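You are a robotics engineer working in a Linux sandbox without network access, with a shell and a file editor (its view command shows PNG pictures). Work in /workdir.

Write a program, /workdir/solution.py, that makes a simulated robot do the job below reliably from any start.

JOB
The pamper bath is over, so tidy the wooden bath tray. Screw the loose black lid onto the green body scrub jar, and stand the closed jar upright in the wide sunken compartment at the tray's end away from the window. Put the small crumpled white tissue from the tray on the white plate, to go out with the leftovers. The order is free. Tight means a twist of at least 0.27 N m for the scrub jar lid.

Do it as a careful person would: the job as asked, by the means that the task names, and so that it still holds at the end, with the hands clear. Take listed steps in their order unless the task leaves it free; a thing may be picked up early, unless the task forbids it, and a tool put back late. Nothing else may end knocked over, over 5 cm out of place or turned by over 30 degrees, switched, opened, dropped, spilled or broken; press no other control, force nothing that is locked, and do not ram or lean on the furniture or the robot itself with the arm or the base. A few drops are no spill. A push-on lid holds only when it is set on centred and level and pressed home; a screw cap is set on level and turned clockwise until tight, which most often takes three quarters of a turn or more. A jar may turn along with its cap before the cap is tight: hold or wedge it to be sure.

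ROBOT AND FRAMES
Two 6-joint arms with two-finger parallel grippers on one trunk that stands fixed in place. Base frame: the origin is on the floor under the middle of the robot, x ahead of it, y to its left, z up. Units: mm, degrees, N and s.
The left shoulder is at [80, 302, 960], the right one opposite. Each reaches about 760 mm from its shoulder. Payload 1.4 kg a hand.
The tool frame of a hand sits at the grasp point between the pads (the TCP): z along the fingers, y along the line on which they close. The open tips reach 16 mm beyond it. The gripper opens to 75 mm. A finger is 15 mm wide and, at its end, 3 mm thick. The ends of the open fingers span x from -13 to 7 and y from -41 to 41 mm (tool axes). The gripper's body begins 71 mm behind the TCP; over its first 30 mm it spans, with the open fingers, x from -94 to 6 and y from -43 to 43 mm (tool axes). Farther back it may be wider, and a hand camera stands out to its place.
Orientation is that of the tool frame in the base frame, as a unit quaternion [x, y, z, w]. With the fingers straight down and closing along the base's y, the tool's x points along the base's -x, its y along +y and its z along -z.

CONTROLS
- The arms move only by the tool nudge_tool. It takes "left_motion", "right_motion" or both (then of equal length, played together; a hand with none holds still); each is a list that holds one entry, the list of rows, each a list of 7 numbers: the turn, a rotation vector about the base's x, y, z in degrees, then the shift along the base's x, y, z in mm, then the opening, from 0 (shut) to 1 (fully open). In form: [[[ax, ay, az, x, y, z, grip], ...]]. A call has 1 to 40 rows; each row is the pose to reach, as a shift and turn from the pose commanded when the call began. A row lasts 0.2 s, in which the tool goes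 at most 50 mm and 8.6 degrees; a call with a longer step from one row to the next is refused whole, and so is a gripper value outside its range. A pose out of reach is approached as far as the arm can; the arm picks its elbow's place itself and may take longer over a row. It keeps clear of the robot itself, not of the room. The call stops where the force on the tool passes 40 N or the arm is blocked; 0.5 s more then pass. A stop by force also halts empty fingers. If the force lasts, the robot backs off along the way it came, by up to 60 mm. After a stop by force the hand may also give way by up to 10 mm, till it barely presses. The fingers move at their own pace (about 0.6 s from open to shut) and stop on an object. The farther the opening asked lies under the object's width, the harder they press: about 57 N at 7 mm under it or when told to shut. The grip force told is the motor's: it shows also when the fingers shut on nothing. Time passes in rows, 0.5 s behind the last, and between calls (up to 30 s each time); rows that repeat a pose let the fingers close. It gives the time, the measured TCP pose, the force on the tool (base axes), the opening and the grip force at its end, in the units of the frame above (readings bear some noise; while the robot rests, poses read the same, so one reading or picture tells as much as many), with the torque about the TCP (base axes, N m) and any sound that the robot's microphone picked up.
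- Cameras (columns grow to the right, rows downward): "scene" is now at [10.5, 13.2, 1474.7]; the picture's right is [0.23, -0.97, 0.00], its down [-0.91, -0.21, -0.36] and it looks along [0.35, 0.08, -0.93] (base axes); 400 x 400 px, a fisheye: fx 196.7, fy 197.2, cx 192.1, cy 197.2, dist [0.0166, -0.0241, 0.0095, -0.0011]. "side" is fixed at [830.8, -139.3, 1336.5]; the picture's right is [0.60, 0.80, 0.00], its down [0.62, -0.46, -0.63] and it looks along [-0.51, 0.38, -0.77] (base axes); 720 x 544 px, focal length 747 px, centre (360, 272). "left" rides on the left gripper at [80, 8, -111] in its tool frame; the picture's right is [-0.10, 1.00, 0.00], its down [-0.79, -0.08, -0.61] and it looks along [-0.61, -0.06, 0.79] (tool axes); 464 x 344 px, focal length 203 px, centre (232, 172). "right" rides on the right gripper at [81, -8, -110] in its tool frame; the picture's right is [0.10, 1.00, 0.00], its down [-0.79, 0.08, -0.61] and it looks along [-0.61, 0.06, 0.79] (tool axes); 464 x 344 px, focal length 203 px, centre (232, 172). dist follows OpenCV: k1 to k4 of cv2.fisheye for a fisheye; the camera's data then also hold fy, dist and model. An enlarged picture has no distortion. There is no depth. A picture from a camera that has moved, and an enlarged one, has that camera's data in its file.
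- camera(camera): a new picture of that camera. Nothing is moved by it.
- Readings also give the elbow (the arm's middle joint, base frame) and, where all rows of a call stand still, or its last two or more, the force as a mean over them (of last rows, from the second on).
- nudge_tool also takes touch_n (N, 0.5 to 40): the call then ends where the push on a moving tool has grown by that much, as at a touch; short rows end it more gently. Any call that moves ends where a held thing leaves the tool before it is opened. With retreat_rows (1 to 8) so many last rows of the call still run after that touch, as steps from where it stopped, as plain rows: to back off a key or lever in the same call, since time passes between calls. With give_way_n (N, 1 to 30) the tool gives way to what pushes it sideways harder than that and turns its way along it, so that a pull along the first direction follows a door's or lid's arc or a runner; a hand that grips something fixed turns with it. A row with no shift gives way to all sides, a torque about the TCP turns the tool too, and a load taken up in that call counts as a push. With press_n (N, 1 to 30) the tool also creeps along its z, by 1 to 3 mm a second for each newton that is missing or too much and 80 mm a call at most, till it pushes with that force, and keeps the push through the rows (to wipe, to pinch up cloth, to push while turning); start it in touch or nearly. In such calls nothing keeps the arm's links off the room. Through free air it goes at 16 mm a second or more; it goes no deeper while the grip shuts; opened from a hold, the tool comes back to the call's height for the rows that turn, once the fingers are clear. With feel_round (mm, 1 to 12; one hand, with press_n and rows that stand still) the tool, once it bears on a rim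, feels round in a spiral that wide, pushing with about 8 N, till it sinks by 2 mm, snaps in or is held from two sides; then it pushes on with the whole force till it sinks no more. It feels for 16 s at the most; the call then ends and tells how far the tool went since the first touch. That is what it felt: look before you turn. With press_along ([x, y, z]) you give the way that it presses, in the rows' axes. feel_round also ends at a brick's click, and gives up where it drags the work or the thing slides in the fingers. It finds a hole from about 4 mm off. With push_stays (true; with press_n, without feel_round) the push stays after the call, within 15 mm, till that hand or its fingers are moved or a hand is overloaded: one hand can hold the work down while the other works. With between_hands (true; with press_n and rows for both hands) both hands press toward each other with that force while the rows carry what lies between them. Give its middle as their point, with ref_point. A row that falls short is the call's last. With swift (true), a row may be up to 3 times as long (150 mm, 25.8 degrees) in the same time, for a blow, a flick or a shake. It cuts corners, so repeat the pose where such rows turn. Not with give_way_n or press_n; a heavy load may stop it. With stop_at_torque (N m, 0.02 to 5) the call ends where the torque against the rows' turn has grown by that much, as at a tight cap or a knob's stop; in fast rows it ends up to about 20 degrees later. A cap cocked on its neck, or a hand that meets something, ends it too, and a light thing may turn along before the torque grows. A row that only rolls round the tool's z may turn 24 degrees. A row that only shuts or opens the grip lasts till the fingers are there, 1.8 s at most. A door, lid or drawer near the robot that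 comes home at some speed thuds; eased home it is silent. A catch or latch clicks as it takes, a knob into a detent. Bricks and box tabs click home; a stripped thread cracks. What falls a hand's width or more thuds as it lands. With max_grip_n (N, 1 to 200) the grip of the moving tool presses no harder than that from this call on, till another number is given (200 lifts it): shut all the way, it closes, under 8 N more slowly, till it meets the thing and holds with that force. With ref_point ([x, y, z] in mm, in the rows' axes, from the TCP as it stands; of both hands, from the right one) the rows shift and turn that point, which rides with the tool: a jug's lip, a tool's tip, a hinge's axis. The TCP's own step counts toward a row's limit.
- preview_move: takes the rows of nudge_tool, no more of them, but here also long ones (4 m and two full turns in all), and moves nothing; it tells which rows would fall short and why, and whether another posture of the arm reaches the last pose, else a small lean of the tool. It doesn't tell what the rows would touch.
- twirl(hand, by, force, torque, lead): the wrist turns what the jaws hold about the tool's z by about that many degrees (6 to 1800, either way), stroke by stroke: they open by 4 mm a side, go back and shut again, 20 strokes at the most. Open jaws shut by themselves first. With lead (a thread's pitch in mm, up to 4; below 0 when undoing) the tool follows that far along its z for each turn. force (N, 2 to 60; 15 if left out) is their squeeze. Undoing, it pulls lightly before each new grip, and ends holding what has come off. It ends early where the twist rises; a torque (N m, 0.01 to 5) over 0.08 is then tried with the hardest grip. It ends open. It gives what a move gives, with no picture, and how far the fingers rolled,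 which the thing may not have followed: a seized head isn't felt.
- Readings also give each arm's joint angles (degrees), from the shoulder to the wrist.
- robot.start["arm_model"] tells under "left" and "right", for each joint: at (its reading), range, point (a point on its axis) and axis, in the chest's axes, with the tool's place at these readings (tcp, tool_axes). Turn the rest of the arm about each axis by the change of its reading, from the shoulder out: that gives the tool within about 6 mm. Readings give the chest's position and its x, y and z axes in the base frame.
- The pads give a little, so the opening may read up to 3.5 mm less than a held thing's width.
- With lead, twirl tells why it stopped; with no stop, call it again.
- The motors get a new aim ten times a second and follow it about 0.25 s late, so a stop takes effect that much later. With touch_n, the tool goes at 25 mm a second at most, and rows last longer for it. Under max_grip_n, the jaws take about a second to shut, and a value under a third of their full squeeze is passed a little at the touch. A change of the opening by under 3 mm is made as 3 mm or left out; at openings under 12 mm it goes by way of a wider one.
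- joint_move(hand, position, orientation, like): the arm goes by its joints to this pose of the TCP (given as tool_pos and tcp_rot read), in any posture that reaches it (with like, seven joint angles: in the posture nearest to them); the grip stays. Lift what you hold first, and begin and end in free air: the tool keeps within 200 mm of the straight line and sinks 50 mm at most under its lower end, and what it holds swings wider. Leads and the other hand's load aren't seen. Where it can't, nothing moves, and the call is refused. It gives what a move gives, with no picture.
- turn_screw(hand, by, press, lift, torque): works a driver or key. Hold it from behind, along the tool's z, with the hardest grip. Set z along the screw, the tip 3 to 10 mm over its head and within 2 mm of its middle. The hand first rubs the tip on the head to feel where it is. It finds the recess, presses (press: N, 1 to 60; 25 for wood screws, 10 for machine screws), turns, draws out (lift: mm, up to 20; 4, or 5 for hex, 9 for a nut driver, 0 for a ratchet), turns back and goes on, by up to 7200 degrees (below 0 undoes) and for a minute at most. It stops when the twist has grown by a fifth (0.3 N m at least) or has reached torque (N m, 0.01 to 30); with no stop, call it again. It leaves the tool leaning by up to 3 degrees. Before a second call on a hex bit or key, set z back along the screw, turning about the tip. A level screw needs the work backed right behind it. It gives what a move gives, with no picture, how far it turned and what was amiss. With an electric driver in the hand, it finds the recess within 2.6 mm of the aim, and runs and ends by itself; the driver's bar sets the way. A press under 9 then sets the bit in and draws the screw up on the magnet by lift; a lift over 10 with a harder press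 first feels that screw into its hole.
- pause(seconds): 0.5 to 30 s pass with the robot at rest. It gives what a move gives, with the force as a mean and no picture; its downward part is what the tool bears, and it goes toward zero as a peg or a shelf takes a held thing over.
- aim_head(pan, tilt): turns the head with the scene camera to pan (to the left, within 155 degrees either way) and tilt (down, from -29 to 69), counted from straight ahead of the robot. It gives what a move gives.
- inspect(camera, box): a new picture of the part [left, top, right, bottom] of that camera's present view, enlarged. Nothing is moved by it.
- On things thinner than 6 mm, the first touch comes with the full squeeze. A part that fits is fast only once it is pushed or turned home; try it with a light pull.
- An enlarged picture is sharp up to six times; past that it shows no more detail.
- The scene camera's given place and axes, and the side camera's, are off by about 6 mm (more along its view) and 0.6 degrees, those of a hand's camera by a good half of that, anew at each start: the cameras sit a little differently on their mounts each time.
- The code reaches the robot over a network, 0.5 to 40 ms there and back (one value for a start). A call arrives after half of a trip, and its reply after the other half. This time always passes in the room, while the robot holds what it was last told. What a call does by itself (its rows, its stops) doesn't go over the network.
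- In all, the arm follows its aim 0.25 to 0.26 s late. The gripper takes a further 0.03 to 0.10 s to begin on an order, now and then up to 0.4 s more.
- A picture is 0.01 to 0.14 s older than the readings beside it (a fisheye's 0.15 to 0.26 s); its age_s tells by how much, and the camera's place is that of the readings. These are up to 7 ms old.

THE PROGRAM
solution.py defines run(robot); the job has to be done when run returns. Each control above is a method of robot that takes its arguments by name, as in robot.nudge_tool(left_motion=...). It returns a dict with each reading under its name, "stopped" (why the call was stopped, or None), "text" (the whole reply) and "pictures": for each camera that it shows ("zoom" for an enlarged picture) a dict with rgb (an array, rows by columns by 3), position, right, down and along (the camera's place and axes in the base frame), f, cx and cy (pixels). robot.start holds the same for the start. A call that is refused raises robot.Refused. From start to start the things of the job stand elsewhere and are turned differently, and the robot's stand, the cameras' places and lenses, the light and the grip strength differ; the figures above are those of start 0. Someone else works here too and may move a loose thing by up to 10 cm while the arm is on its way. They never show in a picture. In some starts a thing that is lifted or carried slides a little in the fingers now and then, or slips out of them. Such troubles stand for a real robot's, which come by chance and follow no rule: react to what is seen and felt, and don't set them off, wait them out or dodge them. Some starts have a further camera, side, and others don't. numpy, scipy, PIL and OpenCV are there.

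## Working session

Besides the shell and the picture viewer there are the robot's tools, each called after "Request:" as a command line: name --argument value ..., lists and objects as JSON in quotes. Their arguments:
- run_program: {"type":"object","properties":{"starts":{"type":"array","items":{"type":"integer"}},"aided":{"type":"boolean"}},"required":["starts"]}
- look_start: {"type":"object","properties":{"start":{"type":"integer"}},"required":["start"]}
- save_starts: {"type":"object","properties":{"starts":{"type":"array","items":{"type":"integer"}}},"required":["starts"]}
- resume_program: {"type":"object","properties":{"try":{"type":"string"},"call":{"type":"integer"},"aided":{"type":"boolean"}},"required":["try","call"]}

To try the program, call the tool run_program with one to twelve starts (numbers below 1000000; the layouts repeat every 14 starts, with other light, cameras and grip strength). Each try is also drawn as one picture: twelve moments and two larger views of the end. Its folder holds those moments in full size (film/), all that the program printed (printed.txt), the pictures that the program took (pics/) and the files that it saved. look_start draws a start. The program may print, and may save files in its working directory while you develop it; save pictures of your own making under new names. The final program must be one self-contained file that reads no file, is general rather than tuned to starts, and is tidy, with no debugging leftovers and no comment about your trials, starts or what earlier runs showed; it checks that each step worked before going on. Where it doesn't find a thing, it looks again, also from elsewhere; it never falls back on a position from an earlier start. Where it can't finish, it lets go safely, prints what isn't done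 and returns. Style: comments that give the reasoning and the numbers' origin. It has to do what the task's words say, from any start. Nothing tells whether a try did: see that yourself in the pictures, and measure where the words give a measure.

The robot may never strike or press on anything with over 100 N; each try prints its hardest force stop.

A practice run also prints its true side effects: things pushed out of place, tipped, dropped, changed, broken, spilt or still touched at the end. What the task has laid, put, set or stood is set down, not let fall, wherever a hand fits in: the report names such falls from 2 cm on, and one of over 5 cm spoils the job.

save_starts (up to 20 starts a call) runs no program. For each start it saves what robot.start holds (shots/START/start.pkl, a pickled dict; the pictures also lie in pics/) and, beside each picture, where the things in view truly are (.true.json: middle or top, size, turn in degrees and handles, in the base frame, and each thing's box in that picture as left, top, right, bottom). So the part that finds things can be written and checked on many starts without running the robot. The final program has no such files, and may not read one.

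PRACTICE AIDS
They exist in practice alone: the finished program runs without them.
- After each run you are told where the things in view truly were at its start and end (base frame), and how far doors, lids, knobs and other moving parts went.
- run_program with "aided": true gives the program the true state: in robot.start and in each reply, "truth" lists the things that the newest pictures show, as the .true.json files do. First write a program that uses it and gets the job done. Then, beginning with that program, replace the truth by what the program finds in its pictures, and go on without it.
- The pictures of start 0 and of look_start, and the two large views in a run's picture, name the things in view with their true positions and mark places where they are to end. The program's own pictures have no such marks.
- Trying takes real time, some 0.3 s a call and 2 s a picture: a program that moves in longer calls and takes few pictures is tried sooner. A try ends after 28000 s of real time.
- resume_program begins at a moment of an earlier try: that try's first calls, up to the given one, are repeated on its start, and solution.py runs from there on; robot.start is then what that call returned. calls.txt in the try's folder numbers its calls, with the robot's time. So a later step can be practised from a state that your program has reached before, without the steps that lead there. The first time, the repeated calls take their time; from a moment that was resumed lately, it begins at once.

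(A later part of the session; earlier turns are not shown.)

```bash
cd /workdir && cat src/30_view.py && sed -n 1,200p src/40_things.py
```

```text
# ---------------------------------------------------------------- pictures

def ring(radius, z=0.0, count=48):
    """Points of a level circle round the origin, anticlockwise from above."""
    angles = np.linspace(0, 2 * np.pi, count, endpoint=False)
    return np.c_[radius * np.cos(angles), radius * np.sin(angles), np.full(count, z)]


def drum(radius, bottom, top):
    """Corners of an upright cylinder round the origin."""
    return np.vstack([ring(radius, bottom, 24), ring(radius, top, 24)])


def lattice(spans, step):
    """Offsets `step` apart that fill +-spans."""
    ticks = [np.arange(-(span // step), span // step + 1) * step for span in spans]
    return np.stack(np.meshgrid(*ticks), -1).reshape(-1, len(spans))


def hand_shape(width):
    """Corners of the gripper's convex parts in tool axes, two fingers and the body: its stated size, a little more."""
    finger = np.array([[7, 0, 16], [-10, 0, 11], [7, 3, 16], [7, 0, -70], [7, 26, -66], [-90, 0, -70], [-90, 26, -66]])
    fingers = [(finger + [0, width / 2, 0]) * [1, sign, 1] for sign in (-1, 1)]
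    body = np.array([[x, y, z] for x in (-94, 12) for y in (-60, 60) for z in (-64, -105)])
    return fingers + [body]


class View:
    """A picture together with the true place of its camera."""

    def __init__(self, picture, arm=None):
        self.rgb = picture["rgb"].astype(np.float32)
        self.f = picture["f"]
        self.middle = np.array([picture["cx"], picture["cy"]]) - 0.5   # it is stated from the pixel's corner
        self.axes = np.array([picture[name] for name in ("right", "down", "along")], float)
        self.eye = np.array(picture["position"], float)
        # Wood has next to no blue in it, so everything else stands out best in that channel.
        self.blue = cv2.GaussianBlur(np.sqrt(self.rgb[..., 2] + 3), (0, 0), 0.8)
        self.smooth = cv2.GaussianBlur(self.rgb, (0, 0), 1.2)
        self.clear = np.ones(self.blue.shape, np.float32)
        self.grid = np.eye(3)   # axes along which a search spreads
        if arm:
            self.axes, self.eye = arm.skew.apply(self.axes), arm.to_world(arm.lens)

    def project(self, points):
        local = (points - self.eye) @ self.axes.T
        return self.middle + self.f * local[..., :2] / np.maximum(local[..., 2:], 5.0)

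    def ground(self, pixel, z):
        """The point at height z that shows at this pixel."""
        ray = np.r_[(pixel - self.middle) / self.f, 1] @ self.axes
        return self.eye + ray * (z - self.eye[2]) / ray[2]

    def facing(self, place):
        """Axes of the plane through the place that lies square to the line of sight; a ball looks round in it."""
        sight = (place - self.eye) / np.linalg.norm(place - self.eye)
        aside = np.cross(sight, self.axes[1])
        aside /= np.linalg.norm(aside)
        return np.array([aside, np.cross(sight, aside), sight])

    def gap(self, place, step):
        """How far to either side of an edge to compare, in mm: the search's step, or the blur if that is more."""
        return max(step, 1.5 * np.linalg.norm(place - self.eye) / self.f)

    def shadow(self, corners):
        """The pixels that this convex body covers, with a small margin."""
        hull = cv2.convexHull(np.clip(self.project(corners), -5000, 5000).astype(np.int32))
        return cv2.polylines(cv2.fillConvexPoly(np.zeros_like(self.clear), hull, 1), [hull], True, 1, 5)

    def hide(self, corners):
        """Leave what this convex body covers out of all searches."""
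        self.clear *= 1 - self.shadow(corners)

    def sample(self, image, pixels):
        """Image values at the pixels; nan where they are hidden or outside."""
        grid = pixels.reshape(-1, pixels.shape[-2], 2).astype(np.float32)
        values = cv2.remap(image, grid, None, cv2.INTER_LINEAR, borderMode=cv2.BORDER_REPLICATE)
        values[cv2.remap(self.clear, grid, None, cv2.INTER_NEAREST) == 0] = np.nan
        return values.reshape(pixels.shape[:-1] + image.shape[2:])

    def contrast(self, image, places, bright, dark, enough):
        """For each place, how well (-1 to 1) the `bright` points around it outshine their `dark` partners."""
        gain = self.sample(image, self.project(places[:, None] + bright))
        gain -= self.sample(image, self.project(places[:, None] + dark))
        seen = np.isfinite(gain).sum(1)
        return np.nansum(np.tanh(gain / enough), 1) / np.maximum(seen, 0.6 * len(bright))

    def seek(self, score, guess, spans, step, finest):
        """The place within +-spans of the guess that scores best, by ever finer grids, and its score."""
        free = np.array(spans) > 0
        while True:
            places = guess + lattice(spans, step) @ self.grid
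            scores = score(places, step)
            guess = places[scores.argmax()]
            if step <= finest:
                return guess, scores.max()
            spans, step = 1.5 * step * free, step / 2

    def edges(self, image, points, ahead, reach, either):
        """Look sideways from each point of an outline for the steepest rise to its left, as seen going `ahead`.

        With `either`, a fall counts as well.
        """
        pixels = self.project(points)
        along = self.project(points + ahead) - pixels
        along /= np.linalg.norm(along, axis=1)[:, None] + 1e-9
        left = along[:, ::-1] * [1, -1]
        ticks = np.arange(-reach - 1.5, reach + 1.6, 0.5)
        across = pixels[:, None] + ticks[:, None] * left[:, None]
        profile = np.mean([self.sample(image, across + k * along[:, None]) for k in (-1.5, 0, 1.5)], 0)
        rise = np.nan_to_num(profile[:, 4:] - profile[:, :-4])
        signs = np.sign(rise) if either else np.ones_like(rise)
        rise = rise * signs
        best = rise[:, 1:-1].argmax(1) + 1
        before, peak, after = (rise[np.arange(len(best)), best + k] for k in (-1, 0, 1))
        nudge = np.clip(0.5 * (after - before) / (2 * peak - before - after + 1e-6), -1, 1)
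        # Light bleeds a third of a pixel into the dark side of an edge.
        found = pixels + (ticks[best + 2] + 0.5 * nudge + 0.3 * signs[np.arange(len(best)), best])[:, None] * left
        return found, left, np.where(np.isfinite(profile[:, len(ticks) // 2]), peak, np.nan)

    def fit(self, image, outline, guess, spread, reach, faint=0.5, rivals=2, either=False):
        """Parameters that lay `outline(parameters)` on the picture's edges, and the share of it that then matches.

        The parameters are expected within `spread` of zero. A point matches if it lies on the steepest edge
        within `rivals` pixels of it.
        """
        def misses(parameters):
            return ((self.project(outline(parameters)[0]) - found) * left).sum(1)[strength > faint]

        def costs(parameters):
            # Wrong edges weigh little; neighbouring points err together, so each counts for a fraction.
            miss = misses(parameters) / max(reach / 5, 0.5)
            return np.r_[0.6 * np.sign(miss) * np.sqrt(np.log1p(miss ** 2)), parameters / spread]

        while reach >= 2:
            found, left, strength = self.edges(image, *outline(guess), reach, either)
            guess = least_squares(costs, guess, x_scale=spread, method="lm", max_nfev=25 * len(guess)).x
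            reach /= 2
        found, left, strength = self.edges(image, *outline(guess), rivals, either)
        return guess, (np.abs(misses(guess)) < 1).sum() / max(np.isfinite(strength).sum(), 20)


# ---------------------------------------------------------------- things

# Sizes of the things and heights above the floor, measured on them in the cameras' pictures.
DECK, FLOOR = 588.0, 570.0                            # the tray's top and the compartment's floor
RAIL, END_BAR, END_FOOT = 592.5, 595.2, 574.0         # the frame: top of its sides, top and foot of its end
TRAY_HALF = 117.4                                     # half its width
SLOT = 88.0                                           # middle of the wide compartment, from the tray's near end
PLATE_RADIUS, PLATE_RIM, PLATE_WELL = 97.4, 604.8, 593.0
JAR_RADIUS, BASE_RADIUS = 37.4, 35.0                  # its body, and the flat of its bottom
JAR_HEIGHT, CLOSED_HEIGHT = 82.0, 85.0
LABEL = (18.0, 55.5)                                  # the green label's edges, above the jar's bottom
THREAD_RADIUS, THREAD_DEPTHS = 34.3, (4.0, 8.6)       # the two white rings of the neck, below the rim
FALLEN = 35.0                                         # the jar topples at atan(35 / 41) = 40 degrees
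LID_RADIUS, LID_HEIGHT = 37.4, 14.0
TISSUE_HEIGHT = 32.0
WRAPPER_RADIUS, WRAPPER_HEIGHT = 27.0, 22.0
GLASS_FOOT, GLASS_BOWL = 35.0, (47.0, 680.0, 806.0)   # radius; radius, bottom and top

# Outline of a finger as its camera sees it, in tool axes with y counted from the pad.
FINGER = np.array([[-25.4, 0, -14], [-9.3, 0, 10.5], [5.3, 0, 16], [6.4, 3, 16], [7, 7.8, -13.3], [7, 14.7, -30]])


def circle(radius, z=0.0, count=48):
    """Points of a ring and the way on from each."""
    points = ring(radius, z, count)
    return points, np.cross(UP, points) / radius


def stroke(start, end, spacing):
    """Points along a line and the way on from each."""
    length = np.linalg.norm(end - start)
    count = max(int(length / spacing), 3)
    return start + np.outer(np.arange(count) + 0.5, end - start) / count, np.tile((end - start) / length, (count, 1))


def joined(pieces):
    """One outline made of several."""
    return tuple(np.vstack(part) for part in zip(*pieces))


class Tray:
    """Places on the tray: `across` to the right of its middle line, `along` from its near end toward the window."""

    def __init__(self, end, heading):
        self.end, self.heading = at_height(end, 0), heading
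        self.axes = np.array([level(heading - 90), level(heading), UP])

    def point(self, across, along, z):
        return self.end + np.array([across, along, z]) @ self.axes

    def local(self, point):
        return (point - self.end) @ self.axes.T

    def outline(self, eye, overhang=0.0):
        """The frame's outer edges, clockwise, but for sides whose wall shows to an eye more than `overhang` outside."""
        across, along, _ = self.local(eye)
        lines = []
        if along > -overhang:
            end = END_BAR if along > 0 else END_FOOT
            lines.append(((TRAY_HALF - 8, 0, end), (8 - TRAY_HALF, 0, end)))
        for first, last in ((12, 296), (388, 560)):   # both rails are interrupted beside the plate
            if across > -TRAY_HALF - overhang:
                lines.append(((-TRAY_HALF, first, RAIL), (-TRAY_HALF, last, RAIL)))
            if across < TRAY_HALF + overhang:
                lines.append(((TRAY_HALF, last, RAIL), (TRAY_HALF, first, RAIL)))
        return joined(stroke(self.point(*a), self.point(*b), 8.0) for a, b in lines)


def find_lens(arm, view):
    """Where the camera really sits on the hand, from where the fingertips show; returns how well they matched."""
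    points, ahead = joined(stroke(a, b, 2.5) for a, b in zip(FINGER, FINGER[1:]))
    points = points + [0, arm.read("grip_width") / 2, 0]
    points, ahead = (np.vstack([half, half * [1, -1, 1]]) for half in (points, ahead))
    points = arm.to_world(points)
    aside = np.cross(arm.orientation.apply(ahead), points - view.eye)
    aside /= np.linalg.norm(aside, axis=1)[:, None]
    image = cv2.GaussianBlur(np.sqrt(view.rgb + 3), (0, 0), 0.8)

    def score(shifts, step):
        # The ground may be lighter or darker than the fingers, so any change of colour counts.
        moved, gap = points - arm.orientation.apply(shifts)[:, None], max(0.7 * step, 0.35) * aside
        change = view.sample(image, view.project(moved + gap)) - view.sample(image, view.project(moved - gap))
        return np.tanh(np.linalg.norm(np.nan_to_num(change), axis=-1) / 1.5).mean(1)

    shift, match = view.seek(score, np.zeros(3), (12, 12, 14), 2.0, 0.125)
    return arm.lens + shift, match


def find_tray(view):
    """The tray as the head sees it: a dark strip of known width whose one end points to the robot."""
    image = cv2.GaussianBlur(view.blue, (0, 0), 1.5)
    plan = np.array([(side, along) for side in (-1, 1) for along in range(25, 500, 40)]
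                    + [(across, 0) for across in np.linspace(-0.8, 0.8, 12)], float)
    inside = np.c_[plan[:, 0] * (TRAY_HALF - 8), np.maximum(plan[:, 1], 8), np.zeros(len(plan))]
    outside = inside + np.where(plan[:, 1:] > 0, plan[:, :1] * [28, 0, 0], [0, -34, 0])
    middle, best = view.ground(np.array(view.blue.shape[::-1]) / 2, RAIL), (-1, None)
    for heading in range(-30, 121, 3):
        axes = Tray(middle, heading).axes
        ends = middle + lattice((130, 200, 0), 10.0) @ axes - 330 * axes[1]
        scores = view.contrast(image, ends, outside @ axes, inside @ axes, 3.0)
        best = max(best, (scores.max(), Tray(ends[scores.argmax()], heading)), key=lambda pair: pair[0])
    rough = best[1]

    def moved(change):
        return Tray(rough.point(change[0], change[1], 0), rough.heading + change[2])

    points, ahead = rough.outline(view.eye, np.inf)

    def outline(change):
        swing = turn(change[2] * UP)
        return moved(change).end + swing.apply(points - rough.end), swing.apply(ahead)

    return moved(view.fit(view.blue, outline, np.zeros(3), np.array([20, 20, 3.0]), 8)[0]), best[0]


def find_plate(view, guess, span):
    """Middle of the plate's rim, which is lighter than all round it."""
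    def score(places, step):
        gap = view.gap(guess, step)
        return view.contrast(view.blue, places, ring(PLATE_RADIUS - gap), ring(PLATE_RADIUS + gap), 4.0)

    return view.seek(score, at_height(guess, PLATE_RIM), (span, span, 0), 4.0, 0.25)


def find_lid(view, guess, spans):
    """Middle of the loose lid's top. It is grey, and so both lighter in blue and less red than the wood."""
    tint = np.log((view.smooth[..., 2] + 6) / (view.smooth[..., 0] + 6))
    grey = np.where(view.smooth.mean(2) < 110, tint, -0.5)

    def score(places, step):
        gap = view.gap(guess, step)
        inner, outer = ring(LID_RADIUS - gap), ring(LID_RADIUS + gap)
        edge = view.contrast(view.blue, places, inner, outer, 1.5)
        return edge if step < 2 else (edge + view.contrast(grey, places, 0.7 * inner, 1.2 * outer, 0.25)) / 2

    return view.seek(score, at_height(guess, DECK + LID_HEIGHT), spans, 4.0, 0.25)


def fit_round(view, image, outline, place, axis, starts=(np.zeros(3),), **options):
    """Place and axis of a round thing, and how well they match; `outline(place, axis)` draws it."""
    def moved(change):
        return place + change[:3], turn(change[3:]).apply(axis)

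    fits = [view.fit(image, lambda change: outline(*moved(change)), np.r_[start, 0, 0, 0], np.repeat([7, 6.0], 3), 16,
                     **options) for start in starts]
    change, match = max(fits, key=lambda pair: pair[1])
    return moved(change), match


def disc(radius, top, axis, count):
    """Outline of a circle round `top`, square to the axis."""
    front = np.cross([0, 1, 0], axis)
    frame = np.array([front, np.cross(axis, front), axis * np.linalg.norm(front)]) / np.linalg.norm(front)
    points, ahead = circle(radius, count=count)
    return top + points @ frame, ahead @ frame


def fit_lying_lid(view, guess, span):
    """Top and axis of the lid from close by, where its size also tells its height."""
    rough = find_lid(view, guess, (span, span, 0))[0]
    return fit_round(view, view.blue, lambda top, axis: disc(LID_RADIUS, top, axis, 64), rough, UP)


def fit_raised_lid(view, guess, axis):
    """The same in the hand or on the jar, where the ground may be lighter or darker and its lower edge shows too."""
    near = (disc(1, 0, axis, 48)[0] @ (view.eye - guess)) > 1.3 * LID_RADIUS

    def outline(top, tilted):
        points, ahead = disc(LID_RADIUS - 0.5, top, tilted, 48)   # its ribs make it look a little smaller
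        return joined([(points, ahead), (points[near] - LID_HEIGHT * tilted, ahead[near])])

    aside = view.facing(guess)[0]
    starts = lattice((5, 5), 5.0) @ np.array([np.cross(aside, axis), axis])
    return fit_round(view, view.blue, outline, guess, axis, starts, faint=0.3, rivals=4, either=True)


def greenness(view):
    """Bright where the jar's label shows: it reads about 0.8 whatever the colour cast, grey and wood 0 or less."""
    red, green, blue = np.moveaxis(view.smooth + 8, -1, 0)
    return np.clip(np.log(green * green / (red * blue)), 0, 0.8)


def label_outline(eye, bottom, axis, inward=0.0):
    """The border of the label's part that faces the eye, anticlockwise: its lower and upper edge and its two sides."""
    front = eye - bottom - axis * ((eye - bottom) @ axis)
    limit = np.arccos(min(JAR_RADIUS / np.linalg.norm(front), 0.9))
    front /= np.linalg.norm(front)
    angles = np.linspace(-limit, limit, 20)[:, None]
    spokes = np.cos(angles) * front + np.sin(angles) * np.cross(axis, front)
    arc, onward = JAR_RADIUS * spokes[2:-2], np.cross(axis, spokes[2:-2])
    heights, upward = np.linspace(LABEL[0] + 4, LABEL[1] - 4, 12)[:, None] * axis, np.tile(axis, (12, 1))
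    return [(arc + axis * (LABEL[0] + 2 * inward), onward), (arc + axis * (LABEL[1] - 2 * inward), -onward),
            ((JAR_RADIUS - inward) * spokes[-1] + heights, upward),
            ((JAR_RADIUS - inward) * spokes[0] + heights, -upward)]


def find_label(view, guess, spans, axis=UP):
    """Middle of the jar's bottom, by its green label."""
```

```bash
cd /workdir && sed -n 200,400p src/40_things.py && cat src/50_bench.py
```

```text
    """Middle of the jar's bottom, by its green label."""
    image = greenness(view)

    def score(places, step):
        middle, gap = places.mean(0), view.gap(guess, step)
        inner, outer = (joined(label_outline(view.eye, middle, axis, inward))[0] for inward in (gap, -gap))
        return view.contrast(image, places, inner, outer, 0.4)

    return view.seek(score, guess, spans, 4.0, 0.25)


def fit_label(view, guess, axis, spans):
    """The jar from close by: the middle of its bottom, its axis, and how well they match."""
    def outline(middle, tilted):
        bottom = middle - np.mean(LABEL) * tilted
        points, ahead = joined(label_outline(view.eye, bottom, tilted))
        return bottom + points, ahead

    rough = find_label(view, guess, spans, axis)[0] + np.mean(LABEL) * axis
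    (middle, axis), match = fit_round(view, greenness(view), outline, rough, axis, faint=0.1)
    return (middle - np.mean(LABEL) * axis, axis), match


def fit_closed_jar(view, guess, axis, spans):
    """The same for the closed jar: its lid, and the end that faces the eye, tell its tilt much better."""
    half = CLOSED_HEIGHT / 2
    radius, height = (LID_RADIUS, CLOSED_HEIGHT) if (view.eye - guess) @ axis > half else (BASE_RADIUS, 2.0)

    def outline(middle, tilted):
        bottom = middle - half * tilted
        label = label_outline(view.eye, bottom, tilted)
        lid = label[0][0] + (CLOSED_HEIGHT - LID_HEIGHT + 1 - LABEL[0]) * tilted
        end, round_end = disc(radius, height * tilted, tilted, 40)
        points, ahead = joined([*label, (lid, label[0][1]), (end, -round_end)])
        return bottom + points, ahead

    # In this mixture the bare jar is darkest, then come its lid and its bottom, the wood, and the label.
    image = 8 * greenness(view) - view.blue
    rough = find_label(view, guess, spans, axis)[0] + half * axis
    (middle, axis), match = fit_round(view, image, outline, rough, axis, lattice((0, 0, 8), 8.0), faint=0.2, rivals=3)
    return (middle - half * axis, axis), match


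def tipped(bottom, axis):
    """Where the jar's bottom is if it has this axis, and its label is where the upright jar's would be."""
    return bottom + np.mean(LABEL) * (UP - axis)


def fit_jar(view, guess, axis):
    """Bottom and axis of the jar, and whether its lid is on."""
    for fit in (fit_label, fit_closed_jar):
        (bottom, tilted), match = fit(view, tipped(guess, axis), axis, (56, 56, 16))
        # Barcode and glare can fake a slight tilt of the label, so the thread rings have the last word on that.
        middle, ways = bottom + np.mean(LABEL) * tilted, [tilted, UP] if angle(tilted) < 15 else [tilted]
        mouths = [(*find_mouth(view, middle + (JAR_HEIGHT - np.mean(LABEL)) * way, way, (10, 10, 12)), way)
                  for way in ways]
        rim, mouth, way = max(mouths, key=lambda found: found[1])
        if mouth > 0.42:
            return (rim - JAR_HEIGHT * way, way, False), (match + mouth) / 2
    return (bottom, tilted, True), match


def find_jar(view, guess):
    """The jar may have been moved, or may lean or lie on one of the tray's bars after a slip."""
    def merit(finding):
        # Among so many tilted guesses one may fit a little better by chance, so they have to win clearly.
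        (_, axis, _), match = finding
        return match - 0.1 * (angle(axis) > 8)

    best = fit_jar(view, guess, UP)
    if best[1] < 0.5 or angle(best[0][1]) > 8:
        for tilt, spacing in ((25, 45), (50, 20), (75, 15)):
            axes = [turn(tilt * level(heading)).apply(UP) for heading in range(0, 360, spacing)]
            axes.sort(key=lambda axis: -find_label(view, tipped(guess, axis), (48, 48, 12), axis)[1])
            best = max(best, *(fit_jar(view, guess, axis) for axis in axes[:3]), key=merit)
    return best


def find_mouth(view, guess, axis, spans):
    """Middle of the open jar's mouth, by the two white thread rings that frame the darker scrub."""
    frame, enough = tilting(UP, axis), 6.0
    rings = frame.apply(np.vstack([ring(THREAD_RADIUS, -depth) for depth in THREAD_DEPTHS]))
    ground = frame.apply(np.vstack([ring(THREAD_RADIUS - 9, -8)] * 2))
    if angle(axis) > FALLEN:
        # From the side only their upper arcs show, faintly, against the neck between them.
        rings, enough = rings[rings[:, 2] > 0], 2.5
        ground = rings - np.outer(rings @ axis + np.mean(THREAD_DEPTHS), axis)

    def score(places, step):
        blur = 0.4 * step * view.f / np.linalg.norm(guess - view.eye)
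        return view.contrast(cv2.GaussianBlur(view.blue, (0, 0), blur), places, rings, ground, enough)

    return view.seek(score, guess, spans, 2.0, 0.25)


def ripple(view, places, patch):
    """By what share the brightness varies from millimetre to millimetre on this patch round each place."""
    millimetre = view.f / np.linalg.norm(places.mean(0) - view.eye)
    blue = np.log(cv2.GaussianBlur(view.rgb[..., 2], (0, 0), millimetre) + 8)
    detail = np.abs(blue - cv2.GaussianBlur(blue, (0, 0), 3 * millimetre))
    return np.median(view.sample(detail, view.project(places[:, None] + patch)), axis=1)


def find_tissue(view, guess, spans):
    """The tissue's middle: a white, creased lump with darker ground all round."""
    guess = at_height(guess, DECK + TISSUE_HEIGHT / 2)
    plane = view.facing(guess)
    core, around = (np.vstack([ring(a, 0, 8), ring(b, 0, 16)]) @ plane for a, b in ((3, 8), (34, 27)))
    white = cv2.GaussianBlur(np.sqrt(view.rgb.min(2) + 3), (0, 0), 1.5 * view.f / np.linalg.norm(guess - view.eye))
    place, match = view.seek(lambda places, _: view.contrast(white, places, core, around, 6.0), guess, spans, 4.0, 2.0)
    # The soap is a white lump too, but its smooth top ripples by under 5 %, the paper by over 7 %.
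    if not ripple(view, place[None], lattice((9, 9, 0), 3.0) @ plane)[0] > 0.06:
        return place, 0.0
    # The lump is ragged, so the centroid of its light part tells its middle better than its outline does.
    patch = lattice((26, 26, 0), 2.0)
    patch = place + patch[np.linalg.norm(patch, axis=1) <= 26] @ plane
    shades = np.nan_to_num(view.sample(white, view.project(patch)))
    dark, light = np.percentile(shades, (20, 95))
    weights = np.clip(5 * (shades - dark) / (light - dark + 1e-6) - 1.5, 1e-6, 1)
    return view.ground(view.project(weights @ patch / weights.sum()), guess[2]), match


def find_wrapper(view, guess, span):
    """The crumpled wrapper, which is the only blue thing on the tray."""
    blueness = np.clip(np.log((view.smooth[..., 2] + 6) / (view.smooth[..., 1] + 6)), 0, 0.4)
    inner = np.vstack([ring(WRAPPER_RADIUS - 7, 0, 24), ring(10, 0, 24)])
    outer = np.vstack([ring(WRAPPER_RADIUS + 7, 0, 24)] * 2)
    return view.seek(lambda places, _: view.contrast(blueness, places, inner, outer, 0.3),
                     at_height(guess, DECK + WRAPPER_HEIGHT / 2), (span, span, 0), 4.0, 1.0)


def find_glass(view, guess, span):
    """The wine glass, by the light edge of its foot."""
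    edge = np.vstack([ring(GLASS_FOOT)] * 2)
    beside = np.vstack([ring(GLASS_FOOT - 5), ring(GLASS_FOOT + 5)])

    def score(places, step):
        return view.contrast(view.blue, places, edge, beside, 1.5)

    return view.seek(score, at_height(guess, DECK + 2), (span, span, 0), 2.0, 1.0)


def find_free_spot(view, plate):
    """The place near the plate's middle with the most bare china round it."""
    around = np.vstack([ring(radius, 0, 16) for radius in (8, 18, 28, 38)])
    offsets = lattice((40, 40, 0), 4.0)
    offsets = offsets[np.linalg.norm(offsets, axis=1) <= 40]
    places = at_height(plate, PLATE_WELL) + offsets
    shades = np.nan_to_num(view.sample(view.blue, view.project(places[:, None] + around)))
    bare = shades > 0.8 * np.percentile(shades, 85)
    return places[(bare.mean(1) - 0.002 * np.linalg.norm(offsets, axis=1)).argmax()]


def tissue_on_plate(view, plate):
    """How plainly the tissue shows on the plate, from 1 up: as a creased patch with none of the food's warm colours."""
    offsets = lattice((64, 64, 0), 4.0)
    places = at_height(plate, PLATE_WELL + TISSUE_HEIGHT / 2) + offsets[np.linalg.norm(offsets, axis=1) <= 64]
    patch = lattice((12, 12, 0), 3.0)
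    shades = np.log(cv2.GaussianBlur(view.rgb, (0, 0), view.f / np.linalg.norm(plate - view.eye)) + 8)
    tints = view.sample(shades[..., 2] - shades[..., 0], view.project(places[:, None] + patch))
    white = np.percentile(tints, 10, axis=1) > np.nanpercentile(tints, 70) - 0.12
    creases = ripple(view, places, patch)
    # Grain and shadows ripple the china's brightness by up to 2 %, creases that of paper by 6 % and more.
    return np.where(white, creases - np.nanpercentile(creases, 20), 0).max() / 0.038


# ---------------------------------------------------------------- looking and planning

PARKS = {"left": np.array([260.0, 520, 880]), "right": np.array([330.0, -300, 850])}   # out of the head's sight line
CLOSE_UP = (116, 20, 348, 192)    # the part of a hand's picture round and before the fingertips
GRIP_VIEW = (116, 50, 348, 222)   # the same for the lid between the fingers
JAR_VIEW = (94, 0, 370, 205)      # the same, wider, for a jar whose place is not sure
SIDE_VIEW = (120, 62, 344, 228)   # the same for the jar as the right hand comes up to it
CRUISE = 770.0                    # TCP height at which a carried jar clears everything but the glass


@functools.cache
def hand_cloud(width):
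    """Points that fill the hand, its camera and the wrist, in tool axes."""
    camera = np.array([[x, y, z] for x in (74, 110) for y in (-26, 26) for z in (-138, -102)])
    wrist = drum(36, -250, -100)[::3] + [-45, 0, 0]
    shares = np.linspace(0, 1, 7)[:, None, None, None]
    parts = [part + shares * (part[:, None] - part) for part in hand_shape(width) + [camera, wrist]]
    return np.unique(np.vstack([part.reshape(-1, 3) for part in parts]).round(), axis=0)


def distance(points, posts):
    """Least distance of the points from upright cylinders (middle, radius, bottom, top); negative inside."""
    least = np.inf
    for middle, radius, bottom, top in posts:
        out = np.linalg.norm(points[:, :2] - middle[:2], axis=1) - radius
        over = np.maximum(points[:, 2] - top, bottom - points[:, 2])
        gaps = np.where(np.maximum(out, over) < 0, np.maximum(out, over), np.hypot(out.clip(0), over.clip(0)))
        least = min(least, gaps.min())
    return least


class Bench:
    """The robot at the tray, and where it has seen the things."""

    def __init__(self, robot):
        self.robot = robot
        self.left, self.right = Arm(robot, "left"), Arm(robot, "right")
        self.left.other, self.right.other = self.right, self.left
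        self.tray = self.plate = self.glass = None
        self.plate_rough = True                     # so far only the head has seen the plate
        self.jar = self.lid = self.tissue = None    # the jar's bottom, the lid's top, the tissue's middle

    def park(self, arm):
        """Take the open hand away from the tray."""
        if arm is self.left and arm.position[2] < CRUISE - 10:
            arm.go(at_height(arm.position, CRUISE), slack=20)
        arm.opening = 1.0
        arm.skew, arm.offset = Rotation.identity(), np.zeros(3)   # corrections hold only near where they were made
        if np.linalg.norm(arm.position - PARKS[arm.side]) > 30:
            arm.glide(PARKS[arm.side], attitude(20, 0))

    def travel(self, arm, position, orientation, height=CRUISE, speed=25.0):
        """Up, across and down to a pose."""
        height = max(height, position[2])
        if arm.position[2] < height - 15:
            arm.go(at_height(arm.position, height), speed=speed)
        arm.go(at_height(position, height), orientation, speed)
        if position[2] < height:
            arm.go(position, orientation, speed / 2)

    def head_view(self, pan, tilt):
        """The middle of the head's picture; enlarged, it is free of the fisheye's distortion."""
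        self.robot.aim_head(pan=pan, tilt=tilt)
        return View(self.robot.inspect(camera="scene", box=[120, 120, 270, 270])["pictures"]["zoom"])

    def survey(self):
        """Look over the whole tray with the head, the arms out of the way."""
        for arm in (self.right, self.left):
            if not arm.calibrated:
                self.calibrate(arm)
            self.park(arm)
        for pan, tilt in ((22, 59), (0, 59), (42, 59), (20, 45), (-25, 59)):
            view = self.head_view(pan, tilt)
            tray, tray_match = find_tray(view)
            plate, plate_match = find_plate(view, tray.point(0, 350, 0), 200)
            if tray_match > 0.5 and plate_match > 0.6:
                break
        else:
            raise Trouble("the tray with its plate is not in sight")
        self.tray, self.plate, self.plate_rough = tray, plate, True
        self.glass = find_glass(view, tray.point(0, 500, 0), 120)[0]
        # Jar and lid belong on the robot's side of the plate; what the head misses, the hand searches for later.
        self.jar = sure(find_label(view, tray.point(0, 200, DECK), (170, 170, 0)), 0.25)
        if self.jar is not None and tray.local(self.jar)[1] < SLOT + JAR_RADIUS:
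            self.jar = find_label(view, at_height(self.jar, FLOOR), (20, 20, 0))[0]
        self.lid = self.spot_lid(view)
        self.tissue = self.spot_tissue(view)

    def only_wood(self, view):
        """Blank out all but the tray's free top; the things on and round it have grey and white patches too."""
        view.clear *= view.shadow(np.array([self.tray.point(across, along, z) for across in (-TRAY_HALF, TRAY_HALF)
                                            for along in (0, 610) for z in (DECK, DECK + TISSUE_HEIGHT)]))
        view.hide(self.plate + ring(PLATE_RADIUS - 8))
        view.hide(at_height(self.glass, 0) + drum(*GLASS_BOWL))
        if self.jar is not None:
            view.hide(self.jar + drum(JAR_RADIUS, 0, JAR_HEIGHT))
        view.grid = self.tray.axes
        return view

    def spot_lid(self, view):
        return sure(find_lid(self.only_wood(view), self.tray.point(0, 200, 0), (TRAY_HALF - 35, 170, 0)), 0.5)

    def spot_tissue(self, view):
        return sure(find_tissue(self.only_wood(view), self.tray.point(0, 420, 0), (TRAY_HALF - 15, 200, 0)), 0.55)

    def sightings(self, first, spot, stretches):
        """Places where a thing seems to be: the first one, then those that the hand sees from above the tray."""
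        if first is not None:
            yield first
        for across, along in stretches:
            place = spot(self.overlook(across, along))
            if place is not None:
                yield place

    def look(self, arm, box=None):
        """A picture of the hand's camera, with the hand itself blanked out."""
        if box:
            picture = self.robot.inspect(camera=arm.side, box=[int(edge) for edge in box])["pictures"]["zoom"]
        else:
            picture = self.robot.camera(camera=arm.side)["pictures"][arm.side]
        return self.seen(arm, picture)

    def close_up(self, arm, view, place):
        """An enlarged picture of what lies round this place in the hand's view."""
        half = np.array([76, 57])
        middle = np.clip(view.project(place), half, view.blue.shape[::-1] - half)
        return self.look(arm, (*(middle - half), *(middle + half)))

    def seen(self, arm, picture):
        """The view that this picture of the hand's camera gives."""
        view = View(picture, arm)
        for part in hand_shape(arm.read("grip_width")):
            view.hide(arm.to_world(part))
        return view

    def calibrate(self, arm):
        """Find the camera's true place on the hand; the ground behind the fingertips must differ from them."""
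        for _ in range(3):
            picture = self.robot.inspect(camera=arm.side, box=[150, 100, 314, 222])["pictures"]["zoom"]
            lens, match = find_lens(arm, View(picture, arm))
            if match > 0.7:
                arm.lens, arm.calibrated = lens, True
                return
            arm.go(arm.position + [30, 0, 0], turn(20 * UP) * arm.orientation)
        raise Trouble(f"the {arm.side} camera does not make out its fingertips")

    def register(self, arm, hidden=(), needed=True):
        """Correct the arm's readings by laying the outlines of tray and plate on its picture, which is returned.

        Unless it is `needed`, a correction that cannot be trusted is just left out.
        """
        picture = self.robot.camera(camera=arm.side)["pictures"][arm.side]
        view, tcp = self.seen(arm, picture), arm.position
        for corners in hidden:
            view.hide(corners)
        rails, (rim, round_rim) = self.tray.outline(view.eye), circle(PLATE_RADIUS, count=64)

        def outline(change):
            # Moving the things the opposite way is the same as moving the camera.
            points, ahead = joined([rails, (self.plate + rim + [*change[6:], 0], round_rim)])
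            back = turn(-change[:3])
            return tcp + back.apply(points - tcp - change[3:6]), back.apply(ahead)

        def fit(tilt, spread):
            # The glossy frame's inner edge is some 10 pixels from the outer one, but less steep in plain brightness.
            return view.fit(view.blue ** 2, outline, np.r_[tilt, np.zeros(6)], np.repeat(spread, [3, 3, 2]), 16,
                            faint=5, rivals=14)

        change, match = (None, 0) if self.plate_rough else fit((0, 0), (1.2, 4, 1.0))
        if match < 0.75:   # the hand may be up to 8 degrees off, too far for a single fit to find its way
            fits = [fit(tilt, (3, 10, 5.0 if self.plate_rough else 1.5)) for tilt in lattice((4, 4), 4)]
            change, match = max(fits, key=lambda pair: pair[1])
        # Once corrected, the hand strays by about 10 mm between looks. A moved plate can fake a much larger jump,
        # so that is only believed if nearly all of the outline agrees.
        jump = arm.offset.any() and np.linalg.norm(change[3:6]) > 18
        if match < (0.92 if jump else 0.55):
            if needed:
                raise Trouble(f"the {arm.side} camera does not see tray and plate where they were")
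            return self.seen(arm, picture)
        arm.correct(change[:3], change[3:6])
        if self.plate_rough:
            self.plate, self.plate_rough = self.plate + [*change[6:], 0], False
        return self.seen(arm, picture)

    def overlook(self, across, along):
        """Bring the left hand over the tray, or as near to that as it reaches well, and look at rails and plate."""
        frame = attitude(self.tray.heading - 90, 12)
        for back in range(0, 150, 10):
            position = self.tray.point(across - back, along, CRUISE)
            if self.reach(self.left, position, frame) > 10:
                break
        self.travel(self.left, position, frame)
        return self.register(self.left)

    def posts(self):
        """Plate and glass as upright cylinders."""
        return [(self.plate, PLATE_RADIUS, DECK, PLATE_RIM + 5), (self.glass, GLASS_FOOT, DECK, DECK + 5),
                (self.glass, 8, DECK, 700), (self.glass, *GLASS_BOWL)]

    def clearance(self, points, posts):
        """Least distance of the points from the tray's rails and the posts."""
        across, _, z = self.tray.local(points).T
        rails = np.hypot((np.abs(np.abs(across) - TRAY_HALF + 7) - 7).clip(0), (z - END_BAR).clip(0))
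        return min(rails.min(), distance(points, posts))

    def reach(self, arm, position, orientation):
        """Degrees left to the joint limits in this pose."""
        return arm.chain.comfort(arm.solve(position, orientation, arm.chain.at))


def sure(finding, enough):
    """What was found, if it matches well enough."""
    place, match = finding
    return place if match >= enough else None
```

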